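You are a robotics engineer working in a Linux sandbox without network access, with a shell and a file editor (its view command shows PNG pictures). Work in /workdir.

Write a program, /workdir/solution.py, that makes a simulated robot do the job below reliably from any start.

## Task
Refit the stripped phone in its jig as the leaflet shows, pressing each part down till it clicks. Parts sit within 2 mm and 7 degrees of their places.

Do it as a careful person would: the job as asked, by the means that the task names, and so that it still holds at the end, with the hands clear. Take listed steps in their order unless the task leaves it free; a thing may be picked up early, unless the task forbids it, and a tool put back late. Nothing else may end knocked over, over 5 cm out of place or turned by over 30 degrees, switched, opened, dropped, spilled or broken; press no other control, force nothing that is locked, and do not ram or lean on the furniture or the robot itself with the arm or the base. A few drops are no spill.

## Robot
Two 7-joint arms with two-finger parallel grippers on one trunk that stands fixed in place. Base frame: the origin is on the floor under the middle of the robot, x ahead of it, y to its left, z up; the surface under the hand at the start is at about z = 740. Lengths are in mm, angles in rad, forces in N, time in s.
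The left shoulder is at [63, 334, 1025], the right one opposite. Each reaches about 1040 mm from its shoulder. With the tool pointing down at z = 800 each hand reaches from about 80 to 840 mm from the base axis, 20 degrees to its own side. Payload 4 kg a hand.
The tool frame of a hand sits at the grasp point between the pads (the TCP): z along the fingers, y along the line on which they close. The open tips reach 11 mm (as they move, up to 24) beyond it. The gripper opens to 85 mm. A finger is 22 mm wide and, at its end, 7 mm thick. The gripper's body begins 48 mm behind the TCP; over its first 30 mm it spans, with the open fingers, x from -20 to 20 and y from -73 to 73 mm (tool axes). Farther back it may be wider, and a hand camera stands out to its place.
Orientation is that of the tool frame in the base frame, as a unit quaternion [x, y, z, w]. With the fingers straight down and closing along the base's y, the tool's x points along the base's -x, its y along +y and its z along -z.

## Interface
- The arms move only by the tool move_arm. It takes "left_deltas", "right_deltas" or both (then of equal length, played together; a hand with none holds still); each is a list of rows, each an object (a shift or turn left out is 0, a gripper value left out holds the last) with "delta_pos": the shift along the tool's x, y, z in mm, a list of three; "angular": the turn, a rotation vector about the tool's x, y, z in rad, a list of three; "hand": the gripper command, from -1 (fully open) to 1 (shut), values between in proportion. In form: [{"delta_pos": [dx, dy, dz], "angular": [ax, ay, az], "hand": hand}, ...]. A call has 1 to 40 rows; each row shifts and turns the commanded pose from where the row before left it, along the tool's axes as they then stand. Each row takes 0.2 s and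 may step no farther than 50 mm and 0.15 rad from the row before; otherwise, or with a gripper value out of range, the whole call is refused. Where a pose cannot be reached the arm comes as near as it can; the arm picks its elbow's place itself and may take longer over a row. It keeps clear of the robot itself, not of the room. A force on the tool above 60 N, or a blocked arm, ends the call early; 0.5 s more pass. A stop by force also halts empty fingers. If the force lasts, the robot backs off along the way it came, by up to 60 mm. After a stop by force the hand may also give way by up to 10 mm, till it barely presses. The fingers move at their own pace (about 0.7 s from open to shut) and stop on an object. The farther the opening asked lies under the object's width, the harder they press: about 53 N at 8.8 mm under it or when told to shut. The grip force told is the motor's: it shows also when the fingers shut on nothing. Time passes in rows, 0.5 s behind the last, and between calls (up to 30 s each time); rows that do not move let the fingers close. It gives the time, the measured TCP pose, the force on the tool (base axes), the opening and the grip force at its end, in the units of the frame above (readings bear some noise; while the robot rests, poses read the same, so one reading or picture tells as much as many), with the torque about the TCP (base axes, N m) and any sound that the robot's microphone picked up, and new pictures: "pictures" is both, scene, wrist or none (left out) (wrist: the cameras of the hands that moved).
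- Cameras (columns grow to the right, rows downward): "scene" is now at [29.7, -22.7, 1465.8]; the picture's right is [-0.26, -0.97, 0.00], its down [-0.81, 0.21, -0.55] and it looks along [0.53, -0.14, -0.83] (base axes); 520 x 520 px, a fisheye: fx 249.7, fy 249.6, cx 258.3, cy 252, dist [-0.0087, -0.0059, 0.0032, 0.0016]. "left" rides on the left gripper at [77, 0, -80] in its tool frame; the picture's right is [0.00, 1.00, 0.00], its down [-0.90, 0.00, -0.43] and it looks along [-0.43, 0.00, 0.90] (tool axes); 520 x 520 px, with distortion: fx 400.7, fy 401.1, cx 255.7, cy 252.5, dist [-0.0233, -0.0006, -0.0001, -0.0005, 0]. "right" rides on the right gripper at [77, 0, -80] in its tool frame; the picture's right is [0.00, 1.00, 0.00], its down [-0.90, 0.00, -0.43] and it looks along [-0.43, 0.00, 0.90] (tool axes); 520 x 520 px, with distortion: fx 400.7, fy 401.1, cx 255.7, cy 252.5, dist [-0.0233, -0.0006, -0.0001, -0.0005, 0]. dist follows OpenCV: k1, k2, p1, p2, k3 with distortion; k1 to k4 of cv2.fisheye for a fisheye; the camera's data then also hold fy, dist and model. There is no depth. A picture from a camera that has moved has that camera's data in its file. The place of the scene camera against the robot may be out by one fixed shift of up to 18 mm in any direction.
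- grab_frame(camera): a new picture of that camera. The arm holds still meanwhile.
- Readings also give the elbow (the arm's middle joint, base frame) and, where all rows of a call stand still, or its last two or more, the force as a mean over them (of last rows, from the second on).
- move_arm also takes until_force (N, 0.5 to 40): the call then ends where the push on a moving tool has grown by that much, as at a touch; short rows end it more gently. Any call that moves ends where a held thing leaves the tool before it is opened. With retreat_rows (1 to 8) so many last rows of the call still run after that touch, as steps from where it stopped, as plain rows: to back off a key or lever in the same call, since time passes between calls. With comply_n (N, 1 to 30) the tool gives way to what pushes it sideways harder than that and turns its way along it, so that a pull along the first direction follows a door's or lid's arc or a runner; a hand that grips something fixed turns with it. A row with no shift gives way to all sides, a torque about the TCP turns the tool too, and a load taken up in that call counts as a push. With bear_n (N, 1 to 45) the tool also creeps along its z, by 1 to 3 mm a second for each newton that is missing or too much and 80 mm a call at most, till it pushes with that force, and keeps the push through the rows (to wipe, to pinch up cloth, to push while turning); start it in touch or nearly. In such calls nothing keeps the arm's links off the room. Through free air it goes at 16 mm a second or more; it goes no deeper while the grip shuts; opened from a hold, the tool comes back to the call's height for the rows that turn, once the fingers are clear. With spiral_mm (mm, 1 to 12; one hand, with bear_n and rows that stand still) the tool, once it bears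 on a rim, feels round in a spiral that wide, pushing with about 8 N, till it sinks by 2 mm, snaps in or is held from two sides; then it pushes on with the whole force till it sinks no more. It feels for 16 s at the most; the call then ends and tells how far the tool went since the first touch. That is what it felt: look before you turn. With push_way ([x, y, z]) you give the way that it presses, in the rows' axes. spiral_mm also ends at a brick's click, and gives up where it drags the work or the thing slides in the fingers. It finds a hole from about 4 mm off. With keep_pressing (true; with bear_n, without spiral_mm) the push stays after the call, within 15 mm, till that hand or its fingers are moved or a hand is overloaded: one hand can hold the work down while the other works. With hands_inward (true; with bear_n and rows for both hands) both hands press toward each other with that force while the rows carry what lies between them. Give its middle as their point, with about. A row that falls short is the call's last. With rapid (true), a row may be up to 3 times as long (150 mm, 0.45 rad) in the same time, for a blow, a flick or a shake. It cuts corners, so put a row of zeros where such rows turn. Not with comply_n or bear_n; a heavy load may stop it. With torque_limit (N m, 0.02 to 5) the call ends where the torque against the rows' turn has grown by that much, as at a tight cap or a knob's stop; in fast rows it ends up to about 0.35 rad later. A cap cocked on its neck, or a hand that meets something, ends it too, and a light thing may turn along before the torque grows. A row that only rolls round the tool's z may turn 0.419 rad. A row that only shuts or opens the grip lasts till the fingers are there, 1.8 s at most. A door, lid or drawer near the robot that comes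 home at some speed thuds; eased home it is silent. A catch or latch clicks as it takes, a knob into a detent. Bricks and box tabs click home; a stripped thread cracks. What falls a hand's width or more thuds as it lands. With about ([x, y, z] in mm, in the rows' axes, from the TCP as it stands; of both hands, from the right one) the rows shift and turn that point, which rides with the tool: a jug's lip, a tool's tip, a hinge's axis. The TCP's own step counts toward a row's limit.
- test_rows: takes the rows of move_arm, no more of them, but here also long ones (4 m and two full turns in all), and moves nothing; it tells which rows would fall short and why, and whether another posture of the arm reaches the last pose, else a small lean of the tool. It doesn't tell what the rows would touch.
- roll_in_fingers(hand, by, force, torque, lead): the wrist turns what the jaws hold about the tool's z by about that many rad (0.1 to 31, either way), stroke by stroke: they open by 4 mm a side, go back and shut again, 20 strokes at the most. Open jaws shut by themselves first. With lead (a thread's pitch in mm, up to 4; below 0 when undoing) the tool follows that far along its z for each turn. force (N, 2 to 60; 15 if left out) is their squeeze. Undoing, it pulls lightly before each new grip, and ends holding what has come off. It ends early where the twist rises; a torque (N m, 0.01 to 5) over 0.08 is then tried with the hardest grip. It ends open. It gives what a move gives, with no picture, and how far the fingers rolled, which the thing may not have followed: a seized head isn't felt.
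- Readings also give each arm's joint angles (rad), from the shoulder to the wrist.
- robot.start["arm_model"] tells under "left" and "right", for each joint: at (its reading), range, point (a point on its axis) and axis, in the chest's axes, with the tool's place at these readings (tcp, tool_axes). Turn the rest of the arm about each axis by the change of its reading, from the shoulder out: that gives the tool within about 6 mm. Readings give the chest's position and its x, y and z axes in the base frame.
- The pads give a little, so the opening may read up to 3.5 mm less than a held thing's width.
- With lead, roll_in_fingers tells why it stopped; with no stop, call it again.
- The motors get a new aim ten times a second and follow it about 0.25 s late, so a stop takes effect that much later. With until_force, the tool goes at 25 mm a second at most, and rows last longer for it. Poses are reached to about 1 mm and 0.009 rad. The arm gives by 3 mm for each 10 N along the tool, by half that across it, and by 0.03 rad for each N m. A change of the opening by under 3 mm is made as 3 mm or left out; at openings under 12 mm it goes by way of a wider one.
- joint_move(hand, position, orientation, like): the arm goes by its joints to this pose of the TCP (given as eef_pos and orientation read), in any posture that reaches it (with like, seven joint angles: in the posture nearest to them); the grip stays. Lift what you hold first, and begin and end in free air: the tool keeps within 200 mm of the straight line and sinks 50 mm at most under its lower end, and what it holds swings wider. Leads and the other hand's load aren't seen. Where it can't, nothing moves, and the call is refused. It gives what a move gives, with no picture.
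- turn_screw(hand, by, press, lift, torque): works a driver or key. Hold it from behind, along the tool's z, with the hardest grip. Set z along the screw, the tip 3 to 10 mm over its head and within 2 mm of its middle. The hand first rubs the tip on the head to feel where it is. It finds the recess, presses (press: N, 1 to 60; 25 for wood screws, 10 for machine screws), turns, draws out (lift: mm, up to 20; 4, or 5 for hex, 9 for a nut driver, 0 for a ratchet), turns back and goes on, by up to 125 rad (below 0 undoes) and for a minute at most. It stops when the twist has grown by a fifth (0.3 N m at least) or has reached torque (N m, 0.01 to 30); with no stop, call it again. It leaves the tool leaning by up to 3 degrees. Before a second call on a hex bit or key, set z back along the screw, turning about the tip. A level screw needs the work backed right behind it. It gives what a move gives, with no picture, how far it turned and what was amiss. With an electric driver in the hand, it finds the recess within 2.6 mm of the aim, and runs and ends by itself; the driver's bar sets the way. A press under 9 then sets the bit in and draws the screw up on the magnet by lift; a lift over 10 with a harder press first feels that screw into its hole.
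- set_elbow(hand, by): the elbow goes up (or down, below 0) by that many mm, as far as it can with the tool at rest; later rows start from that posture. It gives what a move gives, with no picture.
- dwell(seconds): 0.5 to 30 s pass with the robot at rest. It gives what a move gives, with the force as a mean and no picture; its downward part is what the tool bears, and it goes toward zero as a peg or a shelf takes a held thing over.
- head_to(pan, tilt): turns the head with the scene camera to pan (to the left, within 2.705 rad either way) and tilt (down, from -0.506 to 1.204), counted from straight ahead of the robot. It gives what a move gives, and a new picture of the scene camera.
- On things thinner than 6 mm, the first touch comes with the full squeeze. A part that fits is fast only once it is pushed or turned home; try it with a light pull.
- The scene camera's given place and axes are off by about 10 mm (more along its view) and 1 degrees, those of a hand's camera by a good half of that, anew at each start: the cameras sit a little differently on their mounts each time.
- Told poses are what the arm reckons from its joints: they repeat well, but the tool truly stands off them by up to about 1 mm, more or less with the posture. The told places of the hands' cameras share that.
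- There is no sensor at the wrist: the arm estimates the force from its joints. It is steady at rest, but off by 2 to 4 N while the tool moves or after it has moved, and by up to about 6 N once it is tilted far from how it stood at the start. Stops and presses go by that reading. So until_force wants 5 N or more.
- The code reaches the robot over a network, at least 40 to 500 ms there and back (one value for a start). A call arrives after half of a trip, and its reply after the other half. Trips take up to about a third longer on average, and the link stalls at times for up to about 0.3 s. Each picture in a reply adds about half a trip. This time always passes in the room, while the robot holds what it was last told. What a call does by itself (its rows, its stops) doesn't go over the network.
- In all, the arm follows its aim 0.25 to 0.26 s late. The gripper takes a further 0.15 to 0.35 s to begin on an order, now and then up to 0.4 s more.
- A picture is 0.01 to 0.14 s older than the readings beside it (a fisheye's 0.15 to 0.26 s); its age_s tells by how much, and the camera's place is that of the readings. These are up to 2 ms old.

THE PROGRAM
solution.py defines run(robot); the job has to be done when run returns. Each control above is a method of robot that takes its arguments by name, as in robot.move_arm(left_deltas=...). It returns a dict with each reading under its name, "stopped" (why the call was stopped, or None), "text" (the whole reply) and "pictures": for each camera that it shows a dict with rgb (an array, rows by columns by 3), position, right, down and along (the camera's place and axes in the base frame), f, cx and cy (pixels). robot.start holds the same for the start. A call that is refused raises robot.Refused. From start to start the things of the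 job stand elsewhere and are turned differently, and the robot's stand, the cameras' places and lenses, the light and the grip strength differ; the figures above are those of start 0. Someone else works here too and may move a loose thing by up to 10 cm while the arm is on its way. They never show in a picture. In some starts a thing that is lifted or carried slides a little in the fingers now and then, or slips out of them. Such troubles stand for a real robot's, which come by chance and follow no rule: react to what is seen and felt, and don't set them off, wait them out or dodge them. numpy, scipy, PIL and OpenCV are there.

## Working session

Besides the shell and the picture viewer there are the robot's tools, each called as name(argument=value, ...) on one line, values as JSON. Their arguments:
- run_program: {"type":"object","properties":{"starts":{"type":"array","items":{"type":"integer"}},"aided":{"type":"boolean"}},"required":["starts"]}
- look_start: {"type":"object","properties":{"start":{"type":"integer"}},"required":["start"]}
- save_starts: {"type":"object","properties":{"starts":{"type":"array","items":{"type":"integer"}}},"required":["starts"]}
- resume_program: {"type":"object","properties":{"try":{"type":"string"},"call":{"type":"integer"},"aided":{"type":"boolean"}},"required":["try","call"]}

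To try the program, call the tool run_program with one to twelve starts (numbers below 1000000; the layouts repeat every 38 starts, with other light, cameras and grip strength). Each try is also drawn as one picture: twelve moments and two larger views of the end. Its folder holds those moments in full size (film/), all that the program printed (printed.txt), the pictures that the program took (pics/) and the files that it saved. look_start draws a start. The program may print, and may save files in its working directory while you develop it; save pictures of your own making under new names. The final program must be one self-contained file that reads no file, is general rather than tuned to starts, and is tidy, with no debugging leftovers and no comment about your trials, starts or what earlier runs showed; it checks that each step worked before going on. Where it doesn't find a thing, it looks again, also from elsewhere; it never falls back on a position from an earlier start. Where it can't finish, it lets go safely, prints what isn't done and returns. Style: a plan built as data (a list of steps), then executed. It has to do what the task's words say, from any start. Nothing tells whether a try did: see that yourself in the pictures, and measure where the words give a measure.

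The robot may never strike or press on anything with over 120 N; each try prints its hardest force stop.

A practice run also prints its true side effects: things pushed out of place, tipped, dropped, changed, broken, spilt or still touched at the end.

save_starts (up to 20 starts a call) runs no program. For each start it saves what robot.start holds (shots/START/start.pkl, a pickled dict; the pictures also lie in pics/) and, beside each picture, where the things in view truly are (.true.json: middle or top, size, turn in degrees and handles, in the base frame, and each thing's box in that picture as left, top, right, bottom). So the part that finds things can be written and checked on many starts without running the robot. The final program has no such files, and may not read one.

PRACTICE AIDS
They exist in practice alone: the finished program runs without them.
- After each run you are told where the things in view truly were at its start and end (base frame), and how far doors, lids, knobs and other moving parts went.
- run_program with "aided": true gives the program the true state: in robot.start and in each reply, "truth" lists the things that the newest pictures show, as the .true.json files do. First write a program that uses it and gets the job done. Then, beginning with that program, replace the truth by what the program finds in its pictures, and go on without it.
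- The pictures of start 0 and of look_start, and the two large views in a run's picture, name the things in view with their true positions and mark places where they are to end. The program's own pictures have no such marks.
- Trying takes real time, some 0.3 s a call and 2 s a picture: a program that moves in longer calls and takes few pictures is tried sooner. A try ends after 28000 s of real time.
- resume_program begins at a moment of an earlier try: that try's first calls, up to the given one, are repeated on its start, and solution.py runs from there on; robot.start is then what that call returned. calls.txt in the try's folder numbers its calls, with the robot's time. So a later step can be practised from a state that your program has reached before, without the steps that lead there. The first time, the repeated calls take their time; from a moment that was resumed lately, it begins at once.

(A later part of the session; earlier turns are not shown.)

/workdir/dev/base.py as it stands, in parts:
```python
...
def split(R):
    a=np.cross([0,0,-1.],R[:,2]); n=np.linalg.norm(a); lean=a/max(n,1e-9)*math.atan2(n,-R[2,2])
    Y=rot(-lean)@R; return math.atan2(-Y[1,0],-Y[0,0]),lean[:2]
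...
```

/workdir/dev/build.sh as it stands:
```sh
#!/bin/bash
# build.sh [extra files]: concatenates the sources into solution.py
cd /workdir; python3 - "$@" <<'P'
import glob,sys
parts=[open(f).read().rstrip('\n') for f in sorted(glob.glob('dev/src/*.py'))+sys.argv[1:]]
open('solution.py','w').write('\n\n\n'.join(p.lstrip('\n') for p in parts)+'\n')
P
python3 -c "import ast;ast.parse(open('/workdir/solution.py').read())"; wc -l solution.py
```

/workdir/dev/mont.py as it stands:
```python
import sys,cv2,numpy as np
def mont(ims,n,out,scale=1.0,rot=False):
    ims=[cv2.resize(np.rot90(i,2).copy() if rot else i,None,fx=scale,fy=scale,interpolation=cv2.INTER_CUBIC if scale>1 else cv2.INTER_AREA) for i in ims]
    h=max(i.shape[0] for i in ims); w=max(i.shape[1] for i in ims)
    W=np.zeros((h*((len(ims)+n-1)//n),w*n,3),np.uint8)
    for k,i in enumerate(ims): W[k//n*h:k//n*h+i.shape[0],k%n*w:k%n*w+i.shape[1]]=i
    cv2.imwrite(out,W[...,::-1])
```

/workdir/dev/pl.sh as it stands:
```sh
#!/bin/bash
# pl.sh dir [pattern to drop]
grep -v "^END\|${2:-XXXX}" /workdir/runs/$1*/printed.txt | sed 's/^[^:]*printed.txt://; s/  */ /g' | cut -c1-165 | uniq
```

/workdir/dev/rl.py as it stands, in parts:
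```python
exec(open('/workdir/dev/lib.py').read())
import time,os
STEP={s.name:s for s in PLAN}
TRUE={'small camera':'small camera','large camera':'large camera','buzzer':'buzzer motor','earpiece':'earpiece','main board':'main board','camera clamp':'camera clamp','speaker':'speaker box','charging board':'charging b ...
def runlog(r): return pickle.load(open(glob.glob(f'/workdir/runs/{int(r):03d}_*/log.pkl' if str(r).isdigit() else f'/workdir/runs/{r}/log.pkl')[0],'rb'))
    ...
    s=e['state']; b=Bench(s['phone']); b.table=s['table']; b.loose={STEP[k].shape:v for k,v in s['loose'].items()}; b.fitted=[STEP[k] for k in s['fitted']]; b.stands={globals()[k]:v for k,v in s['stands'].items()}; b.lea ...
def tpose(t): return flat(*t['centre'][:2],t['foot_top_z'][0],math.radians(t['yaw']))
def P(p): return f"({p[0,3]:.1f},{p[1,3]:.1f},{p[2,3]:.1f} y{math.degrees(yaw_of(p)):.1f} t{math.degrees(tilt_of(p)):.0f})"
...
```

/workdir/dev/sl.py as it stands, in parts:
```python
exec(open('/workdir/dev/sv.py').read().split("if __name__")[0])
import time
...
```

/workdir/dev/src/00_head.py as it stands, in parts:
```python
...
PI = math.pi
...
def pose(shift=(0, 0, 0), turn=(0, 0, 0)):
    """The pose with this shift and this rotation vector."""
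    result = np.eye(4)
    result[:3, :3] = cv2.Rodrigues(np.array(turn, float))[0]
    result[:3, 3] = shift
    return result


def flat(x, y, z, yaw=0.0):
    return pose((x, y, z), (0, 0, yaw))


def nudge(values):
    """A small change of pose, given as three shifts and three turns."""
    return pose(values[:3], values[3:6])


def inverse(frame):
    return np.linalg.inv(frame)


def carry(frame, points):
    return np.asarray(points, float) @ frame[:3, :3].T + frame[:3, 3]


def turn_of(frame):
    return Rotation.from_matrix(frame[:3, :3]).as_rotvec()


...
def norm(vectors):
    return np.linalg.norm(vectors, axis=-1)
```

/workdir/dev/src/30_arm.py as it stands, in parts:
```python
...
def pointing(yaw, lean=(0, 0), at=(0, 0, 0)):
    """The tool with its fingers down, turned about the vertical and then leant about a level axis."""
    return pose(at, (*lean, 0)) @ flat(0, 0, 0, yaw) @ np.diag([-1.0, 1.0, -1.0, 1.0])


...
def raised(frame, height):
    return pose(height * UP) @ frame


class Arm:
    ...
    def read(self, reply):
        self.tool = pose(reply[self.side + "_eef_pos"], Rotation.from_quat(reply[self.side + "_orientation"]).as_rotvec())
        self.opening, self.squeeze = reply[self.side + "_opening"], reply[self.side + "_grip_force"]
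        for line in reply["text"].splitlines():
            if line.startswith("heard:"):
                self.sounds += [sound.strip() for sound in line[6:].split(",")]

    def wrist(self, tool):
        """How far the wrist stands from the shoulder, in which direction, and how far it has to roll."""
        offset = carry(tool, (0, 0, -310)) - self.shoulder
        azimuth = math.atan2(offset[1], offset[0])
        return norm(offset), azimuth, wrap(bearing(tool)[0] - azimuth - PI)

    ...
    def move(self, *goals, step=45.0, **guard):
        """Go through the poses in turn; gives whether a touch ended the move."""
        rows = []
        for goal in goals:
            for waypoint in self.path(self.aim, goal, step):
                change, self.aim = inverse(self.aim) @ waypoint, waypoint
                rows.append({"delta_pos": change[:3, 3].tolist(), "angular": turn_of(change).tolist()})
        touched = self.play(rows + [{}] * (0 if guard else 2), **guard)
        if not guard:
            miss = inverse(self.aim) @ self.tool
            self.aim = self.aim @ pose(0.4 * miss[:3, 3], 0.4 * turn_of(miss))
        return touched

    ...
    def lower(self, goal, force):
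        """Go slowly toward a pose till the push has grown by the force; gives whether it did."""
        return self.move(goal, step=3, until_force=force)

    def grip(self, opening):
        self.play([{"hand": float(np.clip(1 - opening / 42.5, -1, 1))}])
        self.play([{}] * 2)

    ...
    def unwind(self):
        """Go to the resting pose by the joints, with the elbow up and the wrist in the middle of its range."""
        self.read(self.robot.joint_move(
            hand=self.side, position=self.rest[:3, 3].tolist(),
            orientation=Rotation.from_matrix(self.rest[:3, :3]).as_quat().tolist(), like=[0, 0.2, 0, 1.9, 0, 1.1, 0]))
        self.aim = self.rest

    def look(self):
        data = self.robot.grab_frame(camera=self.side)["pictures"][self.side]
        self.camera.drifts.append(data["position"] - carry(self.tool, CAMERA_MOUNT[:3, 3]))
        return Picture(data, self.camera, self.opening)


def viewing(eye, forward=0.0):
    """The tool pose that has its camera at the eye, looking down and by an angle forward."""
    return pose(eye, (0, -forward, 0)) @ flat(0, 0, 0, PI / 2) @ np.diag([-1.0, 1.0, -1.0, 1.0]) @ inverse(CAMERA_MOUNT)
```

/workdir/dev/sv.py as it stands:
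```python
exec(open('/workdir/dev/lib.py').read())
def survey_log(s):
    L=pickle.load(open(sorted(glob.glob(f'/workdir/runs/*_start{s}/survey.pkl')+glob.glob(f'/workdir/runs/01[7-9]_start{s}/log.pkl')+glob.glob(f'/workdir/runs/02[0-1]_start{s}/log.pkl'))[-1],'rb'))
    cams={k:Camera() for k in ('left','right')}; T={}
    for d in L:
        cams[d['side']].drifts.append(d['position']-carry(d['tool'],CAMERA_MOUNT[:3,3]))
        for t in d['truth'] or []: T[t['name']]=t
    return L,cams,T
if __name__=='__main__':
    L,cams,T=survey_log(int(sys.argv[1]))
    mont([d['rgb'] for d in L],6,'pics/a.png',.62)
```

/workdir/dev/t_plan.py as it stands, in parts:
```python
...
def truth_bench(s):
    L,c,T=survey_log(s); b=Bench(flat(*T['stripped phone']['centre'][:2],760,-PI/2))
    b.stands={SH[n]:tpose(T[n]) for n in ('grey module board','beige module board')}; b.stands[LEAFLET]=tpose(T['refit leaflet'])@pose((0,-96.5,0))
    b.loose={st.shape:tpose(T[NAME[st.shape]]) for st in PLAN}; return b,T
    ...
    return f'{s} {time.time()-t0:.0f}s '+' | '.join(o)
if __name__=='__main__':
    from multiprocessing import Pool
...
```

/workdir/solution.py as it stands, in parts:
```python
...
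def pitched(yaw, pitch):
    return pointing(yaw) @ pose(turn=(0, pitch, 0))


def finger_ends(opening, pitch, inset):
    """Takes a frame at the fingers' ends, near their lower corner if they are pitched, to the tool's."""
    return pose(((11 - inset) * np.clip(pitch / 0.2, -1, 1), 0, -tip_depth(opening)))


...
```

```bash
cd /workdir && grep -v ^END runs/024_start30/printed.txt | sed 's/  */ /g' | cut -c1-330
```

```text
right d426 az-0.00 roll0.00 sw0.03 j[-0.06 0.17 -0.06 1.94 0.01 1.04 -0. ] t8 []
600,-300,0,0 d557 az0.05 roll-0.00 sw0.03 j[ 0.04 0.73 -0.01 1.44 0.01 0.97 -0. ] t10 []
600,-300,1.5,0 d559 az0.06 roll1.50 sw0.31 j[-0.17 0.78 -0.4 1.42 0.33 1.01 1.25] t14 []
600,-300,2.6,0 d557 az0.06 roll2.60 sw0.52 j[-0.31 0.84 -0.67 1.42 0.56 1.06 2.19] t17 []
600,-300,-1.5,0 d557 az0.06 roll-1.50 sw-0.24 j[ 0.27 0.75 0.39 1.45 -0.31 0.99 -1.26] t25 []
600,-300,-2.6,0 d556 az0.06 roll-2.60 sw-0.45 j[ 0.43 0.8 0.66 1.46 -0.53 1.06 -2.19] t28 []
650,40,-2.0,0 d710 az0.56 roll-2.00 sw-0.32 j[ 0.65 1.16 0.41 0.55 -0.38 1.48 -1.89] t31 []
650,40,0,0 d710 az0.56 roll0.00 sw-0.04 j[ 0.58 1.15 0.11 0.54 -0.1 1.46 0.04] t35 []
650,40,2.0,0 d709 az0.56 roll2.00 sw0.24 j[ 0.52 1.16 -0.19 0.53 0.18 1.46 1.95] t40 []
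650,40,2.75,0 d708 az0.56 roll2.75 sw0.34 j[ 0.49 1.16 -0.3 0.54 0.28 1.46 2.67] t42 []
450,-300,0,0 d414 az0.07 roll0.00 sw-0.23 j[ 0.43 0.5 0.5 1.99 -0.35 0.73 0.35] t49 []
430,100,0,0 d584 az0.86 roll0.01 sw-0.18 j[ 1.01 0.8 0.28 1.33 -0.23 1.05 0.17] t52 []
430,100,1.5,0 d583 az0.86 roll1.49 sw0.09 j[ 0.82 0.79 -0.08 1.32 0.07 1.03 1.45] t56 []
740,-330,1.5,0 d693 az-0.00 roll1.50 sw-0.05 j[ 0.03 1.08 0.11 0.69 -0.1 1.37 1.54] t59 []
765,-330,1.5,0 d718 az0.00 roll1.50 sw-0.03 j[ 0.02 1.19 0.11 0.44 -0.1 1.51 1.53] t61 []
775,-330,0,0 d727 az-0.00 roll0.01 sw-0.13 j[ 0.03 1.25 0.25 0.31 -0.24 1.58 0.05] t64 []
600,-330,0,0 d558 az-0.00 roll0.00 sw-0.16 j[ 0.15 0.74 0.27 1.45 -0.22 0.98 0.17] t67 []
700,-450,0,0.4 d542 az-0.18 roll-0.00 sw-0.14 j[-0.05 0.75 0.23 1.51 -0.33 0.51 0.26] t69 []
700,-450,2.5,0.4 d542 az-0.19 roll2.50 sw0.29 j[-0.4 0.79 -0.37 1.49 0.52 0.55 2.1 ] t74 []
700,-450,-2.5,0.4 d542 az-0.18 roll-2.50 sw-0.58 j[ 0.26 0.87 0.81 1.52 -0.99 0.73 -1.77] t84 []
600,-300,0,0 d558 az0.06 roll-0.00 sw-0.15 j[ 0.2 0.74 0.26 1.45 -0.2 0.98 0.16] t90 []
elbow d558 az0.06 roll-0.00 sw-0.15 j[ 0.2 0.74 0.26 1.45 -0.2 0.98 0.16] t91 ['right hand out of reach, approached as far as the arm can: row 1']
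ight_joint angles: [0.204, 0.74, 0.26, 1.445, -0.204, 0.983, 0.161]
right_elbow: [340.2, -278.0, 1334.1]
right hand out of reach, approached as far as the arm can: row 1
chest position: [-0.1, -0.2, 1024.8]
chest axes: [[1.0, 0.0, 0.0], [0.0, 1.0, 0.0], [0.0, 0.0, 1.0]]
head pan, tilt: [0.19, 1.004]
rest d425 az0.00 roll0.00 sw-0.04 j[ 0.27 0.17 0.31 1.95 -0.06 1.04 0.07] t94 []
left d425 az-0.00 roll-0.00 sw-0.01 j[0.02 0.17 0.02 1.94 0. 1.04 0.01] t102 []
600,300,0,0 d558 az-0.05 roll-0.00 sw-0.02 j[ 0.06 0.73 0.01 1.44 -0.01 0.97 0.01] t105 []
600,300,1.5,0 d557 az-0.05 roll1.50 sw0.25 j[ 0.28 0.75 0.4 1.45 -0.33 1. -1.25] t108 []
600,300,2.6,0 d557 az-0.06 roll2.61 sw0.46 j[ 0.43 0.81 0.68 1.46 -0.54 1.06 -2.19] t112 []
600,300,-1.5,0 d557 az-0.06 roll-1.50 sw-0.30 j[-0.16 0.77 -0.39 1.43 0.32 1. 1.26] t119 []
600,300,-2.6,0 d557 az-0.06 roll-2.60 sw-0.51 j[-0.3 0.84 -0.66 1.43 0.55 1.06 2.19] t122 []
650,-40,-2.0,0 d710 az-0.56 roll-2.00 sw-0.58 j[ 0.45 1.2 -0.55 0.51 0.52 1.5 1.85] t125 []
650,-40,0,0 d710 az-0.56 roll-0.00 sw-0.35 j[ 0.49 1.17 -0.31 0.52 0.28 1.47 -0.08] t130 []
650,-40,2.0,0 d709 az-0.56 roll2.00 sw-0.06 j[ 0.56 1.15 -0. 0.54 0. 1.45 -2. ] t134 []
650,-40,2.75,0 d709 az-0.56 roll2.76 sw0.04 j[ 0.59 1.15 0.12 0.54 -0.1 1.46 -2.72] t136 []
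450,300,0,0 d413 az-0.08 roll0.00 sw-0.29 j[-0.3 0.53 -0.53 1.97 0.39 0.74 -0.38] t141 []
430,-100,0,0 d582 az-0.86 roll-0.00 sw-0.53 j[ 0.53 0.89 -0.65 1.31 0.55 1.12 -0.38] t144 []
430,-100,1.5,0 d583 az-0.86 roll1.50 sw-0.25 j[ 0.7 0.81 -0.3 1.32 0.25 1.05 -1.67] t148 []
740,330,1.5,0 d692 az0.00 roll1.50 sw-0.14 j[-0.04 1.09 -0.11 0.69 0.09 1.37 -1.53] t152 []
765,330,1.5,0 d718 az0.00 roll1.50 sw-0.18 j[-0.02 1.2 -0.09 0.44 0.09 1.51 -1.52] t153 []
775,330,0,0 d728 az-0.00 roll0.00 sw-0.33 j[-0.03 1.27 -0.22 0.28 0.21 1.6 -0.03] t157 []
600,330,0,0 d556 az0.00 roll-0.00 sw-0.22 j[-0.17 0.75 -0.28 1.44 0.23 0.98 -0.17] t160 []
700,450,0,0.4 d542 az0.19 roll-0.00 sw-0.16 j[-0.3 0.76 -0.19 1.49 0.27 0.51 -0.21] t162 []
700,450,2.5,0.4 d542 az0.18 roll2.50 sw0.28 j[ 0.06 0.77 0.42 1.52 -0.57 0.55 -2.05] t167 []
700,450,-2.5,0.4 d542 az0.18 roll-2.49 sw-0.60 j[-0.59 0.89 -0.75 1.48 0.96 0.7 1.8 ] t177 []
600,300,0,0 d557 az-0.06 roll0.01 sw-0.24 j[-0.12 0.76 -0.3 1.43 0.25 0.99 -0.2 ] t182 []
elbow d558 az-0.06 roll0.01 sw-0.14 j[-0.04 0.74 -0.16 1.43 0.13 0.98 -0.11] t183 ['left hand out of reach, approached as far as the arm can: row 1']

rest d426 az0.00 roll-0.00 sw-0.06 j[-0.17 0.18 -0.19 1.93 0.04 1.04 -0.04] t186 []
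```

```bash
cd /workdir && ls runs/023_start28/film; python3 - <<'E'
import cv2,numpy as np,glob
f=sorted(glob.glob('/workdir/runs/023_start28/film/*'))
ims=[cv2.imread(x) for x in f]; print([i.shape for i in ims][:3])
sel=[ims[1],ims[7],ims[11]]
cv2.imwrite('/tmp/a.png',np.hstack([cv2.resize(i,(520,int(520*i.shape[0]/i.shape[1]))) for i in sel]))
import pickle
d=pickle.load(open('/workdir/shots/0/start.pkl','rb'))['arm_model']
for k,v in d['right'].items():
    print(k, v if k!='joints' else '\n'+'\n'.join(str(j) for j in v))
E
```

```text
00_0s.png
01_21s.png
02_39s.png
03_60s.png
04_109s.png
05_130s.png
06_163s.png
07_193s.png
08_229s.png
09_302s.png
10_363s.png
11_423s.png
[(400, 640, 3), (400, 640, 3), (400, 640, 3)]
at [0.07854, 0.37682, -0.6058, 1.47358, 0.21607, 1.35856, 2.44486]
range [[-3.05433, 3.05433], [-2.19911, 2.19911], [-3.05433, 3.05433], [0.03491, 2.53073], [-3.05433, 3.05433], [-2.04204, 2.04204], [-3.05433, 3.05433]]
point [[60.0, -330.0, -128.4], [60.4, -335.4, 0.0], [138.1, -335.6, 195.6], [211.5, -324.6, 392.6], [364.0, -188.8, 349.9], [443.2, -122.2, 327.6], [443.1, -122.1, 160.1]]
axis [[0.0, 0.0, 1.0], [-0.0785, 0.9969, 0.0], [-0.3669, -0.0289, -0.9298], [-0.5924, 0.7779, 0.2096], [-0.7495, -0.6276, 0.2109], [-0.642, 0.7667, 0.0], [0.0002, 0.0002, 1.0]]
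slides [False, False, False, False, False, False, False]
tcp [443.1, -122.2, 18.1]
tool_axes [[-1.0, -0.0003, 0.0002], [-0.0003, 1.0, -0.0002], [-0.0002, -0.0002, -1.0]]
```

View /tmp/a.png

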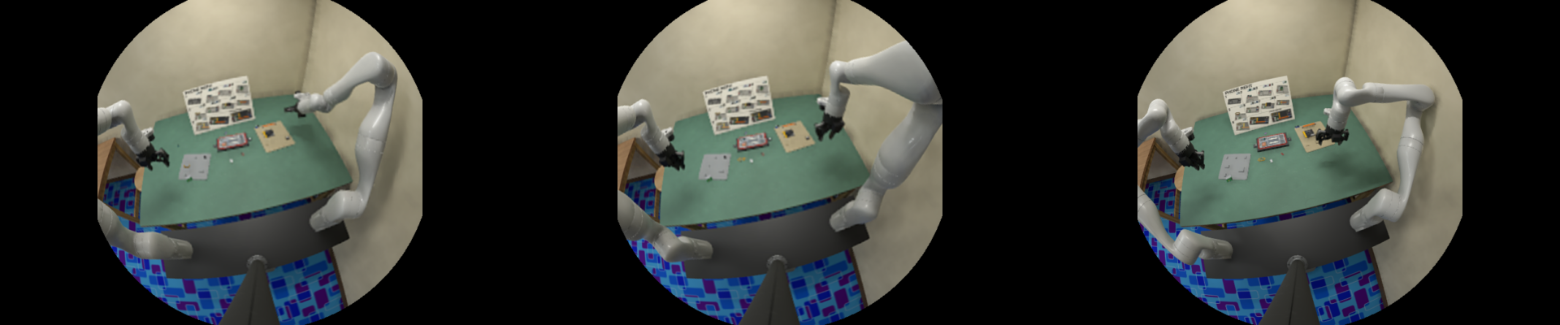

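```bash
cd /workdir && cat > dev/kin.py <<'E'
exec(open('/workdir/dev/lib.py').read())
AM=pickle.load(open('/workdir/shots/0/start.pkl','rb'))['arm_model']; CH=np.array([0,0,1024.7])
def fk(side,q):
    m=AM[side]; T=np.eye(4); ax=[];pt=[]
    for a,p,at,v in zip(m['axis'],m['point'],m['at'],q):
        a=np.array(a);p=np.array(p)+CH; ax.append(T[:3,:3]@a); pt.append(carry(T,p)); T=T@pose(p)@pose(turn=a*(v-at))@pose(-p)
    t=pose(np.array(m['tcp'])+CH); t[:3,:3]=np.array(m['tool_axes']).T; u,_,w=np.linalg.svd(t[:3,:3]); t[:3,:3]=u@w
    return T@t,np.array(ax),np.array(pt)
def ik(side,q,goal,n=30,lam=.02):
    R=np.array(AM[side]['range']); q=np.array(q,float)
    for _ in range(n):
        T,ax,pt=fk(side,q); e=np.r_[(goal-T)[:3,3]/1000,turn_of(goal@inverse(T))]
        if norm(e)<1e-4: break
        J=np.r_[np.cross(ax,T[:3,3]-pt).T/1000,ax.T]; dq=J.T@np.linalg.solve(J@J.T+lam**2*np.eye(6),e); q=np.clip(q+dq*min(1,.1/abs(dq).max()),R[:,0],R[:,1])
    return q,norm(e)
class Sim:
    Refused=Exception
    def __init__(s):
        s.q={k:np.array(AM[k]['at']) for k in AM}; s.cmd={k:fk(k,s.q[k])[0] for k in AM}; s.worst={k:[0,0,9,0] for k in AM}; s.start=s.reply()
    def reply(s,t=''):
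        r={'text':t,'stopped':None,'chest position':CH}
        for k in AM:
            T,ax,pt=fk(k,s.q[k]); r.update({k+'_eef_pos':T[:3,3],k+'_orientation':Rotation.from_matrix(T[:3,:3]).as_quat(),k+'_opening':85,k+'_grip_force':0,k+'_joint angles':s.q[k],k+'_elbow':pt[3]})
        return r
    def move_arm(s,**k):
        t=''
        for side in AM:
            for row in k.get(side+'_deltas',[]):
                d=np.r_[row.get('delta_pos',[0,0,0]),row.get('angular',[0,0,0])]
                for _ in range(2):
                    s.cmd[side]=s.cmd[side]@nudge(d/2) if _==0 else c0@nudge(d)
                    if _==0: c0=s.cmd[side]@inverse(nudge(d/2))
                    s.q[side],e=ik(side,s.q[side],s.cmd[side])
                if e>.01: t='out of reach'
                q=s.q[side]; w=s.worst[side]; s.worst[side]=[max(w[0],abs(fk(side,q)[2][3][1])),max(w[1],abs(q[4])),min(w[2],q[5]),max(w[3],abs(q[6]))]
        return s.reply(t)
    def joint_move(s,hand,position,orientation,like):
        g=pose(position,Rotation.from_quat(orientation).as_rotvec()); s.q[hand]=ik(hand,like,g,300)[0]; s.cmd[hand]=g; return s.reply()
if __name__=='__main__':
    R=Sim(); a=Arm(R,'right'); a.unwind()
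    for x,y,roll,lean in [(600,300,0,0),(600,300,2.6,0),(600,300,-2.6,0),(650,-40,-2.0,0),(650,-40,2.75,0),(450,300,0,0),(430,-100,0,0),(430,-100,1.5,0),(765,330,1.5,0),(775,330,0,0),(600,330,0,0),(700,450,0,.4),(700,450,2.5,.4),(700,450,-2.5,.4),(600,300,0,0)]:
        y*=-1; az=math.atan2(y-a.shoulder[1],x-a.shoulder[0]); a.move(pointing(az+PI+roll,lean*np.array([math.sin(az),-math.cos(az)]),(x,y,850))); print(x,y,roll,R.q['right'])
    for shift in (0,1,-1):
        a.unwind(); print('scan',shift)
        for column, side in enumerate((400, 200, 0)):
            for x, forward in ((500, -0.3), (600, 0), (680, 0.35))[::(-1) ** column]:
                try: a.move(viewing((x - 35 * abs(shift), -a.sign * (side + 60 * shift), 990), forward))
                except Trouble: print('X')
                print(x,side,R.q['right'],fk('right',R.q['right'])[2][3].round())
E
python3 dev/kin.py | sed 's/  */ /g'
```

```text
600 -300 0 [ 0.05 0.73 -0.01 1.44 0. 0.97 -0. ]
600 -300 2.6 [-0.31 0.84 -0.67 1.42 0.56 1.07 2.19]
600 -300 -2.6 [ 0.42 0.8 0.66 1.46 -0.53 1.07 -2.19]
650 40 -2.0 [ 0.66 1.16 0.42 0.55 -0.38 1.48 -1.88]
650 40 2.75 [ 0.5 1.16 -0.26 0.53 0.24 1.46 2.68]
450 -300 0 [ 0.45 0.5 0.52 1.99 -0.36 0.74 0.36]
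430 100 0 [ 1.02 0.8 0.3 1.33 -0.24 1.05 0.18]
430 100 1.5 [ 0.81 0.79 -0.09 1.32 0.07 1.03 1.45]
765 -330 1.5 [ 0.02 1.19 0.11 0.44 -0.1 1.51 1.53]
775 -330 0 [ 0.03 1.26 0.27 0.3 -0.25 1.6 0.05]
600 -330 0 [ 0.15 0.74 0.27 1.45 -0.21 0.98 0.17]
700 -450 0 [-0.05 0.75 0.24 1.51 -0.34 0.51 0.27]
700 -450 2.5 [-0.4 0.79 -0.37 1.49 0.51 0.54 2.11]
700 -450 -2.5 [ 0.26 0.87 0.81 1.52 -0.99 0.73 -1.77]
600 -300 0 [ 0.21 0.74 0.27 1.45 -0.21 0.98 0.17]
scan 0
500 400 [-0.18 0.28 0.04 2.08 -0.07 0.64 0.27] [ 173. -356. 1429.]
600 400 [-0.24 0.44 -0.07 2.01 -0.2 0.26 0.37] [ 232. -378. 1406.]
680 400 [-0.42 0.66 -0.34 1.97 -0.19 -0.25 0.43] [ 293. -439. 1358.]
680 200 [ 0.36 0.65 0.07 1.93 -0.76 -0.27 0.49] [ 299. -246. 1361.]
600 200 [ 0.9 0.56 0.81 1.99 -0.79 0.4 0.42] [ 206. -156. 1379.]
500 200 [ 1.13 0.45 1.03 2.05 -0.53 0.77 0.2 ] [ 147. -164. 1401.]
500 0 [ 1.39 0.69 0.99 1.69 -0.6 0.98 -0.23] [ 117. -65. 1346.]
600 0 [ 1.29 0.82 0.98 1.63 -0.67 0.66 -0.15] [ 154. -34. 1308.]
680 0 [ 1.19 0.96 0.91 1.59 -0.78 0.23 -0.08] [ 196. -10. 1263.]
scan 1
500 400 [-0.34 0.25 0.09 2.13 -0.14 0.64 0.54] [ 157. -370. 1432.]
600 400 [-0.47 0.41 -0.12 2.07 -0.41 0.27 0.73] [ 208. -410. 1410.]
680 400 [-0.8 0.72 -0.66 2.02 -0.41 -0.27 0.87] [ 247. -531. 1344.]
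680 200 [-0.2 0.66 -0.54 2.08 -0.85 -0.54 0.85] [ 310. -387. 1358.]
600 200 [-0.21 0.44 -0.54 2.11 -2.1 -0.38 1.97] [ 231. -373. 1407.]
500 200 [-0.51 0.35 -0.93 2.16 -2.61 -0.7 2.38] [ 179. -405. 1421.]
500 0 [ 0.18 0.53 -0.8 1.87 -2.5 -0.89 1.84] [ 267. -300. 1390.]
600 0 [ 0.3 0.6 -0.55 1.83 -2.11 -0.7 1.63] [ 286. -266. 1374.]
680 0 [ 0.47 0.71 -0.24 1.81 -1.42 -0.58 1.01] [ 307. -210. 1344.]
scan -1
500 400 [-0.03 0.2 0.01 2.2 -0.01 0.6 0.05] [ 143. -338. 1437.]
600 400 [-0.05 0.37 -0.02 2.14 -0.04 0.19 0.07] [ 211. -343. 1417.]
680 400 [-0.09 0.58 -0.07 2.11 -0.04 -0.34 0.08] [ 288. -355. 1377.]
680 200 [ 0.75 0.66 0.4 1.97 -0.67 -0.2 0.19] [ 253. -158. 1357.]
600 200 [ 1.11 0.56 0.86 2.01 -0.66 0.39 0.14] [ 167. -129. 1379.]
500 200 [ 1.33 0.44 1.03 2.06 -0.48 0.76 -0.04] [ 111. -154. 1403.]
500 0 [ 1.49 0.72 0.96 1.61 -0.57 1.02 -0.41] [ 92. -50. 1337.]
600 0 [ 1.4 0.85 0.98 1.56 -0.6 0.72 -0.35] [ 122. -15. 1297.]
680 0 [ 1.34 1.02 1. 1.53 -0.66 0.34 -0.35] [ 150. 21. 1239.]
```

```bash
cd /workdir; cat > /tmp/w.py <<'E'
import pickle,numpy as np,cv2
ims=[]
for s in (0,15,21,28):
    d=pickle.load(open(f'/workdir/shots/{s}/start.pkl','rb'))['pictures']['scene']
    xs=np.arange(1300,0,-4.); ys=np.arange(800,-800,-4.); X=np.stack([*np.meshgrid(xs,ys,indexing='ij'),np.full((len(xs),len(ys)),740.)],-1)-d['position']
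    c=X@np.c_[d['right'],d['down'],d['along']]; r=np.hypot(c[...,0],c[...,1]); th=np.arctan2(r,c[...,2]); k=d['dist']; td=th*(1+k[0]*th**2+k[1]*th**4+k[2]*th**6+k[3]*th**8)
    m=np.stack([d['f']*td*c[...,0]/r+d['cx'],d['f']*td*c[...,1]/r+d['cy']],-1).astype(np.float32); im=cv2.remap(d['rgb'],m,None,cv2.INTER_LINEAR)
    for y in range(-700,701,200): cv2.putText(im,str(y),(int((800-y)/4)-12,320),0,.35,(255,0,0)); cv2.line(im,(int((800-y)/4),0),(int((800-y)/4),305),(255,0,0))
    for x in range(200,1300,200): cv2.putText(im,str(x),(0,int((1300-x)/4)),0,.35,(255,0,0)); cv2.line(im,(0,int((1300-x)/4)),(400,int((1300-x)/4)),(255,0,0))
    ims.append(im)
cv2.imwrite('/tmp/a.png',np.hstack(ims)[...,::-1])
E
python3 /tmp/w.py
```

```text
(no output)
```

View /tmp/a.png

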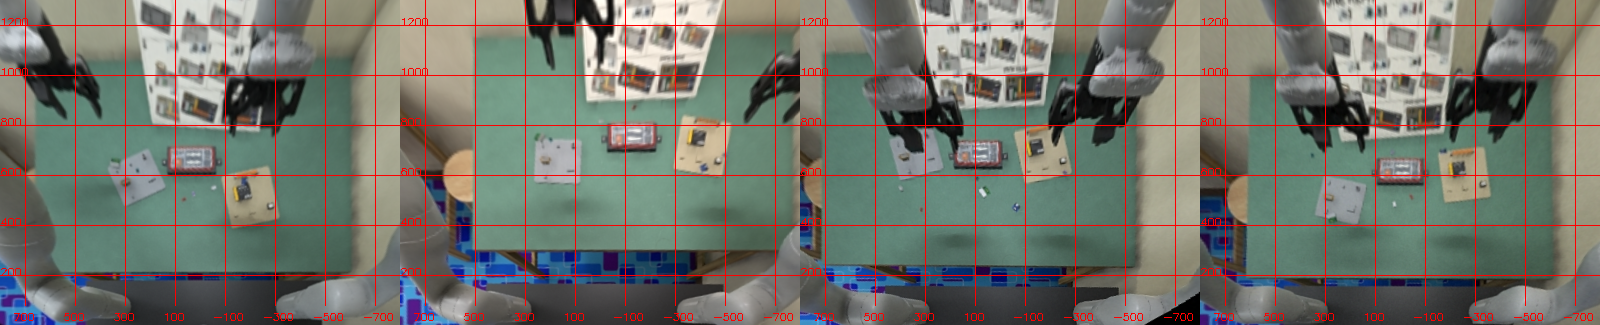

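```bash
cd /workdir && python3 - <<'E'
exec(open('/workdir/dev/sv.py').read().split("if __name__")[0])
C={32:('main board',(-100,0)),13:('earpiece',(-100,0)),16:('small camera',(25,35)),28:('charging board',(30,30)),0:('charging board',(-12,-55)),3:('plug guard',(-90,0)),26:('charging board',(-60,-60))}
out={}
for s,(n,d) in C.items():
    T=survey_log(s)[2]; out[tuple(int(round(v)) for v in T['beige module board']['centre'][:2])]=(n,d,[float(v) for v in T[n]['centre']],T[n]['yaw'],list(T[n]['foot_top_z']))
open('dev/x_slide.py','w').write('\nCASES='+repr(out)+'''
np.set_printoptions(precision=1, suppress=True, linewidth=200)
def run(robot):
    last={}; T={t['name']:t for t in robot.start['truth']}
    class Spy:
        start=robot.start; Refused=robot.Refused
        def __getattr__(s,n):
            def f(**k):
                r=getattr(robot,n)(**k); last['r']=r; T.update({t['name']:t for t in r.get('truth') or []}); return r
            return f
    R=Spy(); key=min(CASES,key=lambda k:norm(np.subtract(k,T['beige module board']['centre'][:2]))); n,d,c,yaw,(z0,z1)=CASES[key]
    a=Arm(R,'left' if c[1]>0 else 'right'); a.unwind()
    def tt(): t=T[n]; print('   true',np.array(t['centre']),t['yaw'],t['tilt'])
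    if n=='earpiece':
        for column, side in enumerate((400, 200, 0)):
            for x, forward in ((500, -0.3), (600, 0), (680, 0.35))[::(-1) ** column]:
                v=viewing((x,-a.sign*side,990),forward)
                a.read(R.joint_move(hand=a.side,position=v[:3,3].tolist(),orientation=Rotation.from_matrix(v[:3,:3]).as_quat().tolist(),like=[0,.4,0,1.9,0,.6,0])); print(last['r']['time'],np.array(last['r'][a.side+'_joint angles']),(a.tool-v)[:3,3])
        a.unwind()
    a.grip(0); c=np.array(c); c[2]=z1
    if n=='main board': c=carry(flat(*c,math.radians(yaw)),(-8,0,0))
    if n=='charging board' and z1-z0<7: c=carry(flat(*c,math.radians(yaw)),(7,0,0))
    if n=='small camera': c+=(2,4,0)
    az=math.atan2(c[1]-a.shoulder[1],c[0]-a.shoulder[0]); yaw0=az+PI
    if n=='charging board' and c[0]<600: yaw0=PI+.2
    for pitch in (0,.1,.2,.3,.4,.5,.6):
        tool=pose(c)@pitched(yaw0,-pitch)@finger_ends(0,-4*pitch,0)
        if a.wrist(tool)[0]<700: break
    print(n,c,'pitch',pitch,'d',a.wrist(tool)[0])
    a.move(raised(tool,40)); a.look(); tt(); a.move(raised(tool,4)); t=a.lower(raised(tool,-12),6); print('touch',t,(a.tool-tool)[:3,3]); a.look(); tt()
    a.move(raised(a.aim,-3)); print('F',last['r'][a.side+'_contact_force'],(a.tool-tool)[:3,3]); s0=a.aim
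    for k in (.25,.5,1):
        a.move(pose((d[0]*k,d[1]*k,0))@s0,step=8); print('F',last['r'][a.side+'_contact_force'],(a.tool-tool)[:3,3]); a.look(); tt()
    s0=a.aim; p=carry(s0@inverse(tool),c)
    if pitch<.05:
        a.move(pose(p)@flat(0,0,0,.4)@pose(-p)@s0,step=8); print('twist 23 F',last['r'][a.side+'_contact_force']); a.look(); tt()
    a.move(raised(a.aim,30)); a.grip(60); a.look(); tt()
    print('END'+' '*3000)
''')
E
dev/build.sh dev/x_slide.py
```

```text
1435 solution.py
```

run_program(starts=[32,13,16,28,0,3], aided=true)

```text
start 32: the program crashed; ended at 14 s after 4 calls; force stops 0; side effects: none; picture: runs/025_start32/film.png
truly, at the start (base frame, mm): large camera middle [573.0, 158.0, 755.0], turned -115.0 degrees; small camera middle [766.0, -45.0, 743.0], turned 74.0 degrees; earpiece middle [585.0, 202.0, 747.0], turned -46.0 degrees; camera clamp middle [562.0, 278.0, 755.0], turned -115.0 degrees; main board middle [902.0, 205.0, 742.0], turned -5.0 degrees; plug guard middle [523.0, 64.0, 743.0], turned -172.0 degrees; buzzer motor middle [603.0, -316.0, 747.0], turned -19.0 degrees; charging board middle [596.0, -267.0, 747.0], turned -148.0 degrees; speaker box middle [559.0, -314.0, 755.0], turned -86.0 degrees; flat battery pack middle [625.0, -214.0, 754.0], turned -86.0 degrees; ribbon link middle [694.0, -240.0, 754.0], turned -86.0 degrees; grey module board middle [548.0, 235.0, 746.0], turned -115.0 degrees; stripped phone middle [676.0, -5.0, 762.0], turned -90.0 degrees; beige module board middle [610.0, -245.0, 746.0], turned -86.0 degrees
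truly, at the end (base frame, mm): large camera middle [573.0, 158.0, 755.0], turned -115.0 degrees; small camera middle [766.0, -45.0, 743.0], turned 74.0 degrees; earpiece middle [585.0, 202.0, 747.0], turned -46.0 degrees; camera clamp middle [562.0, 278.0, 755.0], turned -115.0 degrees; main board middle [902.0, 205.0, 742.0], turned -5.0 degrees; plug guard middle [523.0, 64.0, 743.0], turned -172.0 degrees; buzzer motor middle [603.0, -316.0, 747.0], turned -19.0 degrees; charging board middle [596.0, -267.0, 747.0], turned -148.0 degrees; speaker box middle [559.0, -314.0, 755.0], turned -86.0 degrees; flat battery pack middle [625.0, -214.0, 754.0], turned -86.0 degrees; ribbon link middle [694.0, -240.0, 754.0], turned -86.0 degrees; grey module board middle [548.0, 235.0, 746.0], turned -115.0 degrees; stripped phone middle [676.0, -5.0, 762.0], turned -90.0 degrees; beige module board middle [610.0, -245.0, 746.0], turned -86.0 degrees; refit leaflet middle [892.0, -79.0, 873.0], turned -90.0 degrees
main board [894.  205.7 744. ] pitch 0.6 d 1023.0170679496342
Traceback (most recent call last):
  File "solution.py", line 1427, in run
    a.move(raised(tool,40)); a.look(); tt(); a.move(raised(tool,4)); t=a.lower(raised(tool,-12),6); print('touch',t,(a.tool-tool)[:3,3]); a.look(); tt()
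    ~~~~~~^^^^^^^^^^^^^^^^^
  File "solution.py", line 949, in move
    touched = self.play(rows + [{}] * (0 if guard else 2), **guard)
  File "solution.py", line 938, in play
    raise Trouble(f"the {self.side} arm was stopped ({reply['stopped'] or 'out of reach'})")
<run_path>.Trouble: the left arm was stopped (out of reach)

start 13: the program crashed; ended at 37 s after 14 calls; force stops 0; side effects: none; picture: runs/025_start13/film.png
truly, at the start (base frame, mm): small camera middle [594.0, 425.0, 743.0], turned -27.0 degrees; main board middle [553.0, 111.0, 742.0], turned 126.0 degrees; buzzer motor middle [661.0, -285.0, 747.0], turned -25.0 degrees; charging board middle [667.0, -236.0, 747.0], turned 136.0 degrees; speaker box middle [543.0, -332.0, 755.0], turned -83.0 degrees; flat battery pack middle [604.0, -229.0, 754.0], turned -83.0 degrees; ribbon link middle [674.0, -251.0, 754.0], turned -83.0 degrees; beige module board middle [590.0, -261.0, 746.0], turned -83.0 degrees; stripped phone middle [676.0, -5.0, 762.0], turned -90.0 degrees
truly, at the end (base frame, mm): small camera middle [594.0, 425.0, 743.0], turned -27.0 degrees; main board middle [553.0, 111.0, 742.0], turned 126.0 degrees; buzzer motor middle [661.0, -285.0, 747.0], turned -25.0 degrees; charging board middle [667.0, -236.0, 747.0], turned 136.0 degrees; speaker box middle [543.0, -332.0, 755.0], turned -83.0 degrees; flat battery pack middle [604.0, -229.0, 754.0], turned -83.0 degrees; ribbon link middle [674.0, -251.0, 754.0], turned -83.0 degrees; grey module board middle [706.0, 206.0, 746.0], turned -102.0 degrees; beige module board middle [590.0, -261.0, 746.0], turned -83.0 degrees; stripped phone middle [676.0, -5.0, 762.0], turned -90.0 degrees
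9.6 [-0.2  0.3  0.   2.1 -0.1  0.6  0.3] [ 0.5  0.1 -0.7]
11.6 [-0.3  0.4 -0.1  2.  -0.1  0.3  0.3] [ 0.2 -0.2  0.2]
13.9 [-0.3  0.6 -0.2  2.   0.1 -0.2  0.1] [ 0.6 -0.2  0.2]
17.2 [ 0.6  0.7  0.4  1.9 -0.1 -0.2 -0.3] [-0.  -0.1 -0.1]
19.4 [ 0.5  0.5  0.2  2.   0.1  0.3 -0.5] [-0.5  0.3  0.4]
21.4 [ 0.4  0.3  0.1  2.   0.   0.7 -0.4] [-0.2  0.1 -0.1]
23.6 [ 0.8  0.5  0.   1.7  0.1  0.8 -0.8] [-0.3 -0.9 -0.4]
25.3 [ 0.9  0.6  0.2  1.6  0.3  0.6 -0.9] [0.5 0.3 0.4]
27.3 [ 1.1  0.9  0.7  1.6  0.1  0.2 -0.9] [-0.1 -0.3 -0.1]
earpiece [898. 315. 745.] pitch 0.6 d 1017.582611731547
Traceback (most recent call last):
  File "solution.py", line 1427, in run
    a.move(raised(tool,40)); a.look(); tt(); a.move(raised(tool,4)); t=a.lower(raised(tool,-12),6); print('touch',t,(a.tool-tool)[:3,3]); a.look(); tt()
    ~~~~~~^^^^^^^^^^^^^^^^^
  File "solution.py", line 949, in move
    touched = self.play(rows + [{}] * (0 if guard else 2), **guard)
  File "solution.py", line 938, in play
    raise Trouble(f"the {self.side} arm was stopped ({reply['stopped'] or 'out of reach'})")
<run_path>.Trouble: the left arm was stopped (out of reach)

start 16: the program ran to its end; ended at 28 s after 21 calls; force stops 0; side effects: none; picture: runs/025_start16/film.png
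truly, at the start (base frame, mm): large camera middle [642.0, 163.0, 755.0], turned -86.0 degrees; small camera middle [643.0, 60.0, 745.0], turned -119.0 degrees; earpiece middle [687.0, 80.0, 742.0], turned 13.0 degrees; camera clamp middle [574.0, 263.0, 755.0], turned -86.0 degrees; main board middle [716.0, -78.0, 742.0], turned 154.0 degrees; plug guard middle [513.0, -16.0, 743.0], turned 155.0 degrees; buzzer motor middle [565.0, 75.0, 742.0], turned 126.0 degrees; charging board middle [482.0, -123.0, 742.0], turned -179.0 degrees; speaker box middle [475.0, -370.0, 755.0], turned -102.0 degrees; flat battery pack middle [567.0, -293.0, 754.0], turned -102.0 degrees; ribbon link middle [626.0, -336.0, 754.0], turned -102.0 degrees; beige module board middle [543.0, -318.0, 746.0], turned -102.0 degrees; grey module board middle [583.0, 218.0, 746.0], turned -86.0 degrees; stripped phone middle [626.0, -55.0, 762.0], turned -90.0 degrees
truly, at the end (base frame, mm): large camera middle [642.0, 163.0, 755.0], turned -86.0 degrees; small camera middle [648.0, 62.0, 743.0], turned -114.0 degrees; earpiece middle [687.0, 80.0, 742.0], turned 13.0 degrees; camera clamp middle [574.0, 263.0, 755.0], turned -86.0 degrees; main board middle [716.0, -78.0, 742.0], turned 154.0 degrees; plug guard middle [513.0, -16.0, 743.0], turned 155.0 degrees; buzzer motor middle [565.0, 75.0, 742.0], turned 126.0 degrees; charging board middle [482.0, -123.0, 742.0], turned -179.0 degrees; speaker box middle [475.0, -370.0, 755.0], turned -102.0 degrees; flat battery pack middle [567.0, -293.0, 754.0], turned -102.0 degrees; ribbon link middle [626.0, -336.0, 754.0], turned -102.0 degrees; grey module board middle [583.0, 218.0, 746.0], turned -86.0 degrees; stripped phone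 middle [626.0, -55.0, 762.0], turned -90.0 degrees; refit leaflet middle [866.0, 17.0, 873.0], turned -93.0 degrees; beige module board middle [543.0, -318.0, 746.0], turned -102.0 degrees

start 28: the program ran to its end; ended at 31 s after 21 calls; force stops 0; side effects: none; picture: runs/025_start28/film.png
truly, at the start (base frame, mm): large camera middle [553.0, 165.0, 755.0], turned -102.0 degrees; earpiece middle [528.0, -51.0, 742.0], turned 126.0 degrees; camera clamp middle [517.0, 281.0, 755.0], turned -102.0 degrees; main board middle [438.0, 270.0, 747.0], turned -164.0 degrees; plug guard middle [496.0, 18.0, 743.0], turned -79.0 degrees; buzzer motor middle [711.0, 27.0, 742.0], turned 113.0 degrees; charging board middle [714.0, -180.0, 748.0], turned 10.0 degrees; speaker box middle [573.0, -338.0, 755.0], turned -83.0 degrees; flat battery pack middle [633.0, -234.0, 754.0], turned -83.0 degrees; ribbon link middle [704.0, -255.0, 754.0], turned -83.0 degrees; grey module board middle [512.0, 236.0, 746.0], turned -102.0 degrees; stripped phone middle [626.0, -5.0, 762.0], turned -90.0 degrees; beige module board middle [619.0, -266.0, 746.0], turned -83.0 degrees
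truly, at the end (base frame, mm): large camera middle [553.0, 165.0, 755.0], turned -102.0 degrees; earpiece middle [528.0, -51.0, 742.0], turned 126.0 degrees; camera clamp middle [517.0, 281.0, 755.0], turned -102.0 degrees; main board middle [438.0, 270.0, 747.0], turned -164.0 degrees; plug guard middle [496.0, 18.0, 743.0], turned -79.0 degrees; buzzer motor middle [711.0, 27.0, 742.0], turned 113.0 degrees; charging board middle [725.0, -168.0, 745.0], turned 8.0 degrees; flat battery pack middle [633.0, -234.0, 754.0], turned -83.0 degrees; ribbon link middle [704.0, -255.0, 754.0], turned -83.0 degrees; beige module board middle [619.0, -266.0, 746.0], turned -83.0 degrees; stripped phone middle [626.0, -5.0, 762.0], turned -90.0 degrees; refit leaflet middle [869.0, 35.0, 873.0], turned -85.0 degrees; grey module board middle [512.0, 236.0, 746.0], turned -102.0 degrees

start 0: the program ran to its end; ended at 32 s after 21 calls; force stops 0; side effects: none; picture: runs/025_start0/film.png
truly, at the start (base frame, mm): large camera middle [640.0, 230.0, 755.0], turned -65.0 degrees; small camera middle [591.0, 257.0, 748.0], turned -170.0 degrees; earpiece middle [480.0, 76.0, 742.0], turned 31.0 degrees; camera clamp middle [542.0, 300.0, 755.0], turned -65.0 degrees; main board middle [621.0, 344.0, 747.0], turned -11.0 degrees; plug guard middle [524.0, -41.0, 743.0], turned -156.0 degrees; buzzer motor middle [501.0, 38.0, 742.0], turned 1.0 degrees; charging board middle [547.0, -162.0, 747.0], turned -88.0 degrees; speaker box middle [445.0, -259.0, 755.0], turned -78.0 degrees; flat battery pack middle [497.0, -151.0, 754.0], turned -78.0 degrees; ribbon link middle [569.0, -166.0, 754.0], turned -78.0 degrees; grey module board middle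 [565.0, 262.0, 746.0], turned -65.0 degrees; beige module board middle [486.0, -184.0, 746.0], turned -78.0 degrees; stripped phone middle [626.0, 45.0, 762.0], turned -90.0 degrees
truly, at the end (base frame, mm): large camera middle [640.0, 230.0, 755.0], turned -65.0 degrees; small camera middle [591.0, 257.0, 748.0], turned -170.0 degrees; camera clamp middle [542.0, 300.0, 755.0], turned -65.0 degrees; main board middle [621.0, 344.0, 747.0], turned -11.0 degrees; charging board middle [545.0, -161.0, 747.0], turned -82.0 degrees; speaker box middle [445.0, -259.0, 755.0], turned -78.0 degrees; flat battery pack middle [497.0, -151.0, 754.0], turned -78.0 degrees; ribbon link middle [569.0, -167.0, 754.0], turned -75.0 degrees; beige module board middle [486.0, -184.0, 746.0], turned -78.0 degrees; grey module board middle [565.0, 262.0, 746.0], turned -65.0 degrees; stripped phone middle [626.0, 45.0, 762.0], turned -90.0 degrees; refit leaflet middle [855.0, -17.0, 873.0], turned -95.0 degrees

start 3: the program crashed; ended at 14 s after 4 calls; force stops 0; side effects: none; picture: runs/025_start3/film.png
truly, at the start (base frame, mm): large camera middle [731.0, 222.0, 755.0], turned -86.0 degrees; small camera middle [638.0, 137.0, 743.0], turned -168.0 degrees; earpiece middle [542.0, 51.0, 742.0], turned 1.0 degrees; main board middle [437.0, 254.0, 742.0], turned -52.0 degrees; plug guard middle [873.0, 341.0, 743.0], turned -114.0 degrees; buzzer motor middle [462.0, -60.0, 742.0], turned -17.0 degrees; charging board middle [696.0, 146.0, 742.0], turned 9.0 degrees; speaker box middle [601.0, -317.0, 755.0], turned -74.0 degrees; flat battery pack middle [645.0, -206.0, 754.0], turned -74.0 degrees; ribbon link middle [718.0, -216.0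, 754.0], turned -74.0 degrees; beige module board middle [636.0, -239.0, 746.0], turned -74.0 degrees; stripped phone middle [676.0, -5.0, 762.0], turned -90.0 degrees
truly, at the end (base frame, mm): large camera middle [731.0, 222.0, 755.0], turned -86.0 degrees; small camera middle [638.0, 137.0, 743.0], turned -168.0 degrees; earpiece middle [542.0, 51.0, 742.0], turned 1.0 degrees; main board middle [437.0, 254.0, 742.0], turned -52.0 degrees; plug guard middle [873.0, 341.0, 743.0], turned -114.0 degrees; buzzer motor middle [462.0, -60.0, 742.0], turned -17.0 degrees; charging board middle [696.0, 146.0, 742.0], turned 9.0 degrees; speaker box middle [601.0, -317.0, 755.0], turned -74.0 degrees; flat battery pack middle [645.0, -206.0, 754.0], turned -74.0 degrees; ribbon link middle [718.0, -216.0, 754.0], turned -74.0 degrees; grey module board middle [672.0, 278.0, 746.0], turned -86.0 degrees; refit leaflet middle [908.0, 61.0, 873.0], turned -97.0 degrees; stripped phone middle [676.0, -5.0, 762.0], turned -90.0 degrees; beige module board middle [636.0, -239.0, 746.0], turned -74.0 degrees
plug guard [873. 341. 745.] pitch 0.6 d 992.7223524155581
Traceback (most recent call last):
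  File "solution.py", line 1427, in run
    a.move(raised(tool,40)); a.look(); tt(); a.move(raised(tool,4)); t=a.lower(raised(tool,-12),6); print('touch',t,(a.tool-tool)[:3,3]); a.look(); tt()
    ~~~~~~^^^^^^^^^^^^^^^^^
  File "solution.py", line 949, in move
    touched = self.play(rows + [{}] * (0 if guard else 2), **guard)
  File "solution.py", line 938, in play
    raise Trouble(f"the {self.side} arm was stopped ({reply['stopped'] or 'out of reach'})")
<run_path>.Trouble: the left arm was stopped (out of reach)
```

```bash
cd /workdir && for s in 16 28 0; do dev/pl.sh 025_start$s | tr '\n' ';' ; echo; done; sed -i 's/pitched(yaw0,-pitch)@finger_ends(0,-4\*pitch,0)/pitched(yaw0,pitch)@finger_ends(0,4*pitch,0)/; s/if n==.earpiece.:/if 0:/' dev/x_slide.py; dev/build.sh dev/x_slide.py
```

```text
small camera [645. 64. 751.] pitch 0 d 645.5210086847245; true [643. 60. 745.] -119.0 18;touch True [ 0.3 -0.1 -2. ]; true [643. 60. 745.] -119.0 18;F [-0.3, 1.7, 3.1] [ 0.3 -0.1 -2.2];F [-1.1, 0.7, -1.0] [ 6.1 8.7 -5.7]; true [648. 62. 743.] -114.0 0;F [-0.6, 1.2, -0.4] [12.7 17.4 -5. ]; true [648. 62. 743.] -114.0 0;F [-1.2, 0.2, 1.2] [25.2 34.8 -4.6]; true [648. 62. 743.] -114.0 0;twist 23 F [-1.3, 0.0, -0.2]; true [648. 62. 743.] -114.0 0;
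charging board [ 714. -180. 755.] pitch 0 d 673.9712556704657; true [ 714. -180. 748.] 10.0 24;touch True [ 0.2 0.4 -5.9]; true [ 713. -181. 748.] 11.0 14;F [-0.1, -0.6, 2.4] [ 0.7 0.7 -6.2];F [0.5, -2.5, 1.1] [ 8.1 7.7 -7.4]; true [ 717. -177. 746.] 3.0 18;F [-1.6, -2.0, 2.1] [14.6 14.6 -8.4]; true [ 721. -172. 745.] 2.0 13;F [-1.2, -0.1, -1.6] [30.3 30.7 -8.9]; true [ 725. -168. 745.] 8.0 11;twist 23 F [0.1, 0.5, -0.8]; true [ 725. -168. 745.] 8.0 11;
charging board [ 547.2 -169. 749. ] pitch 0 d 516.4841547025327; true [ 547. -162. 747.] -88.0 0;touch True [ 0.1 -0.2 -0. ]; true [ 547. -162. 747.] -88.0 0;F [-3.1, -0.9, 6.5] [ 0.3 -0.1 -0.1];F [1.7, 2.5, -1.9] [ -2.8 -13.6 -3.1]; true [ 545. -161. 747.] -82.0 0;F [1.2, 2.6, -2.1] [ -5.1 -27.6 -2.8]; true [ 545. -161. 747.] -82.0 0;F [2.6, 2.5, -1.6] [-12. -55.4 -1.9]; true [ 545. -161. 747.] -82.0 0;twist 23 F [-0.5, 1.3, -1.3]; true [ 545. -161. 747.] -82.0 0;
1435 solution.py
```

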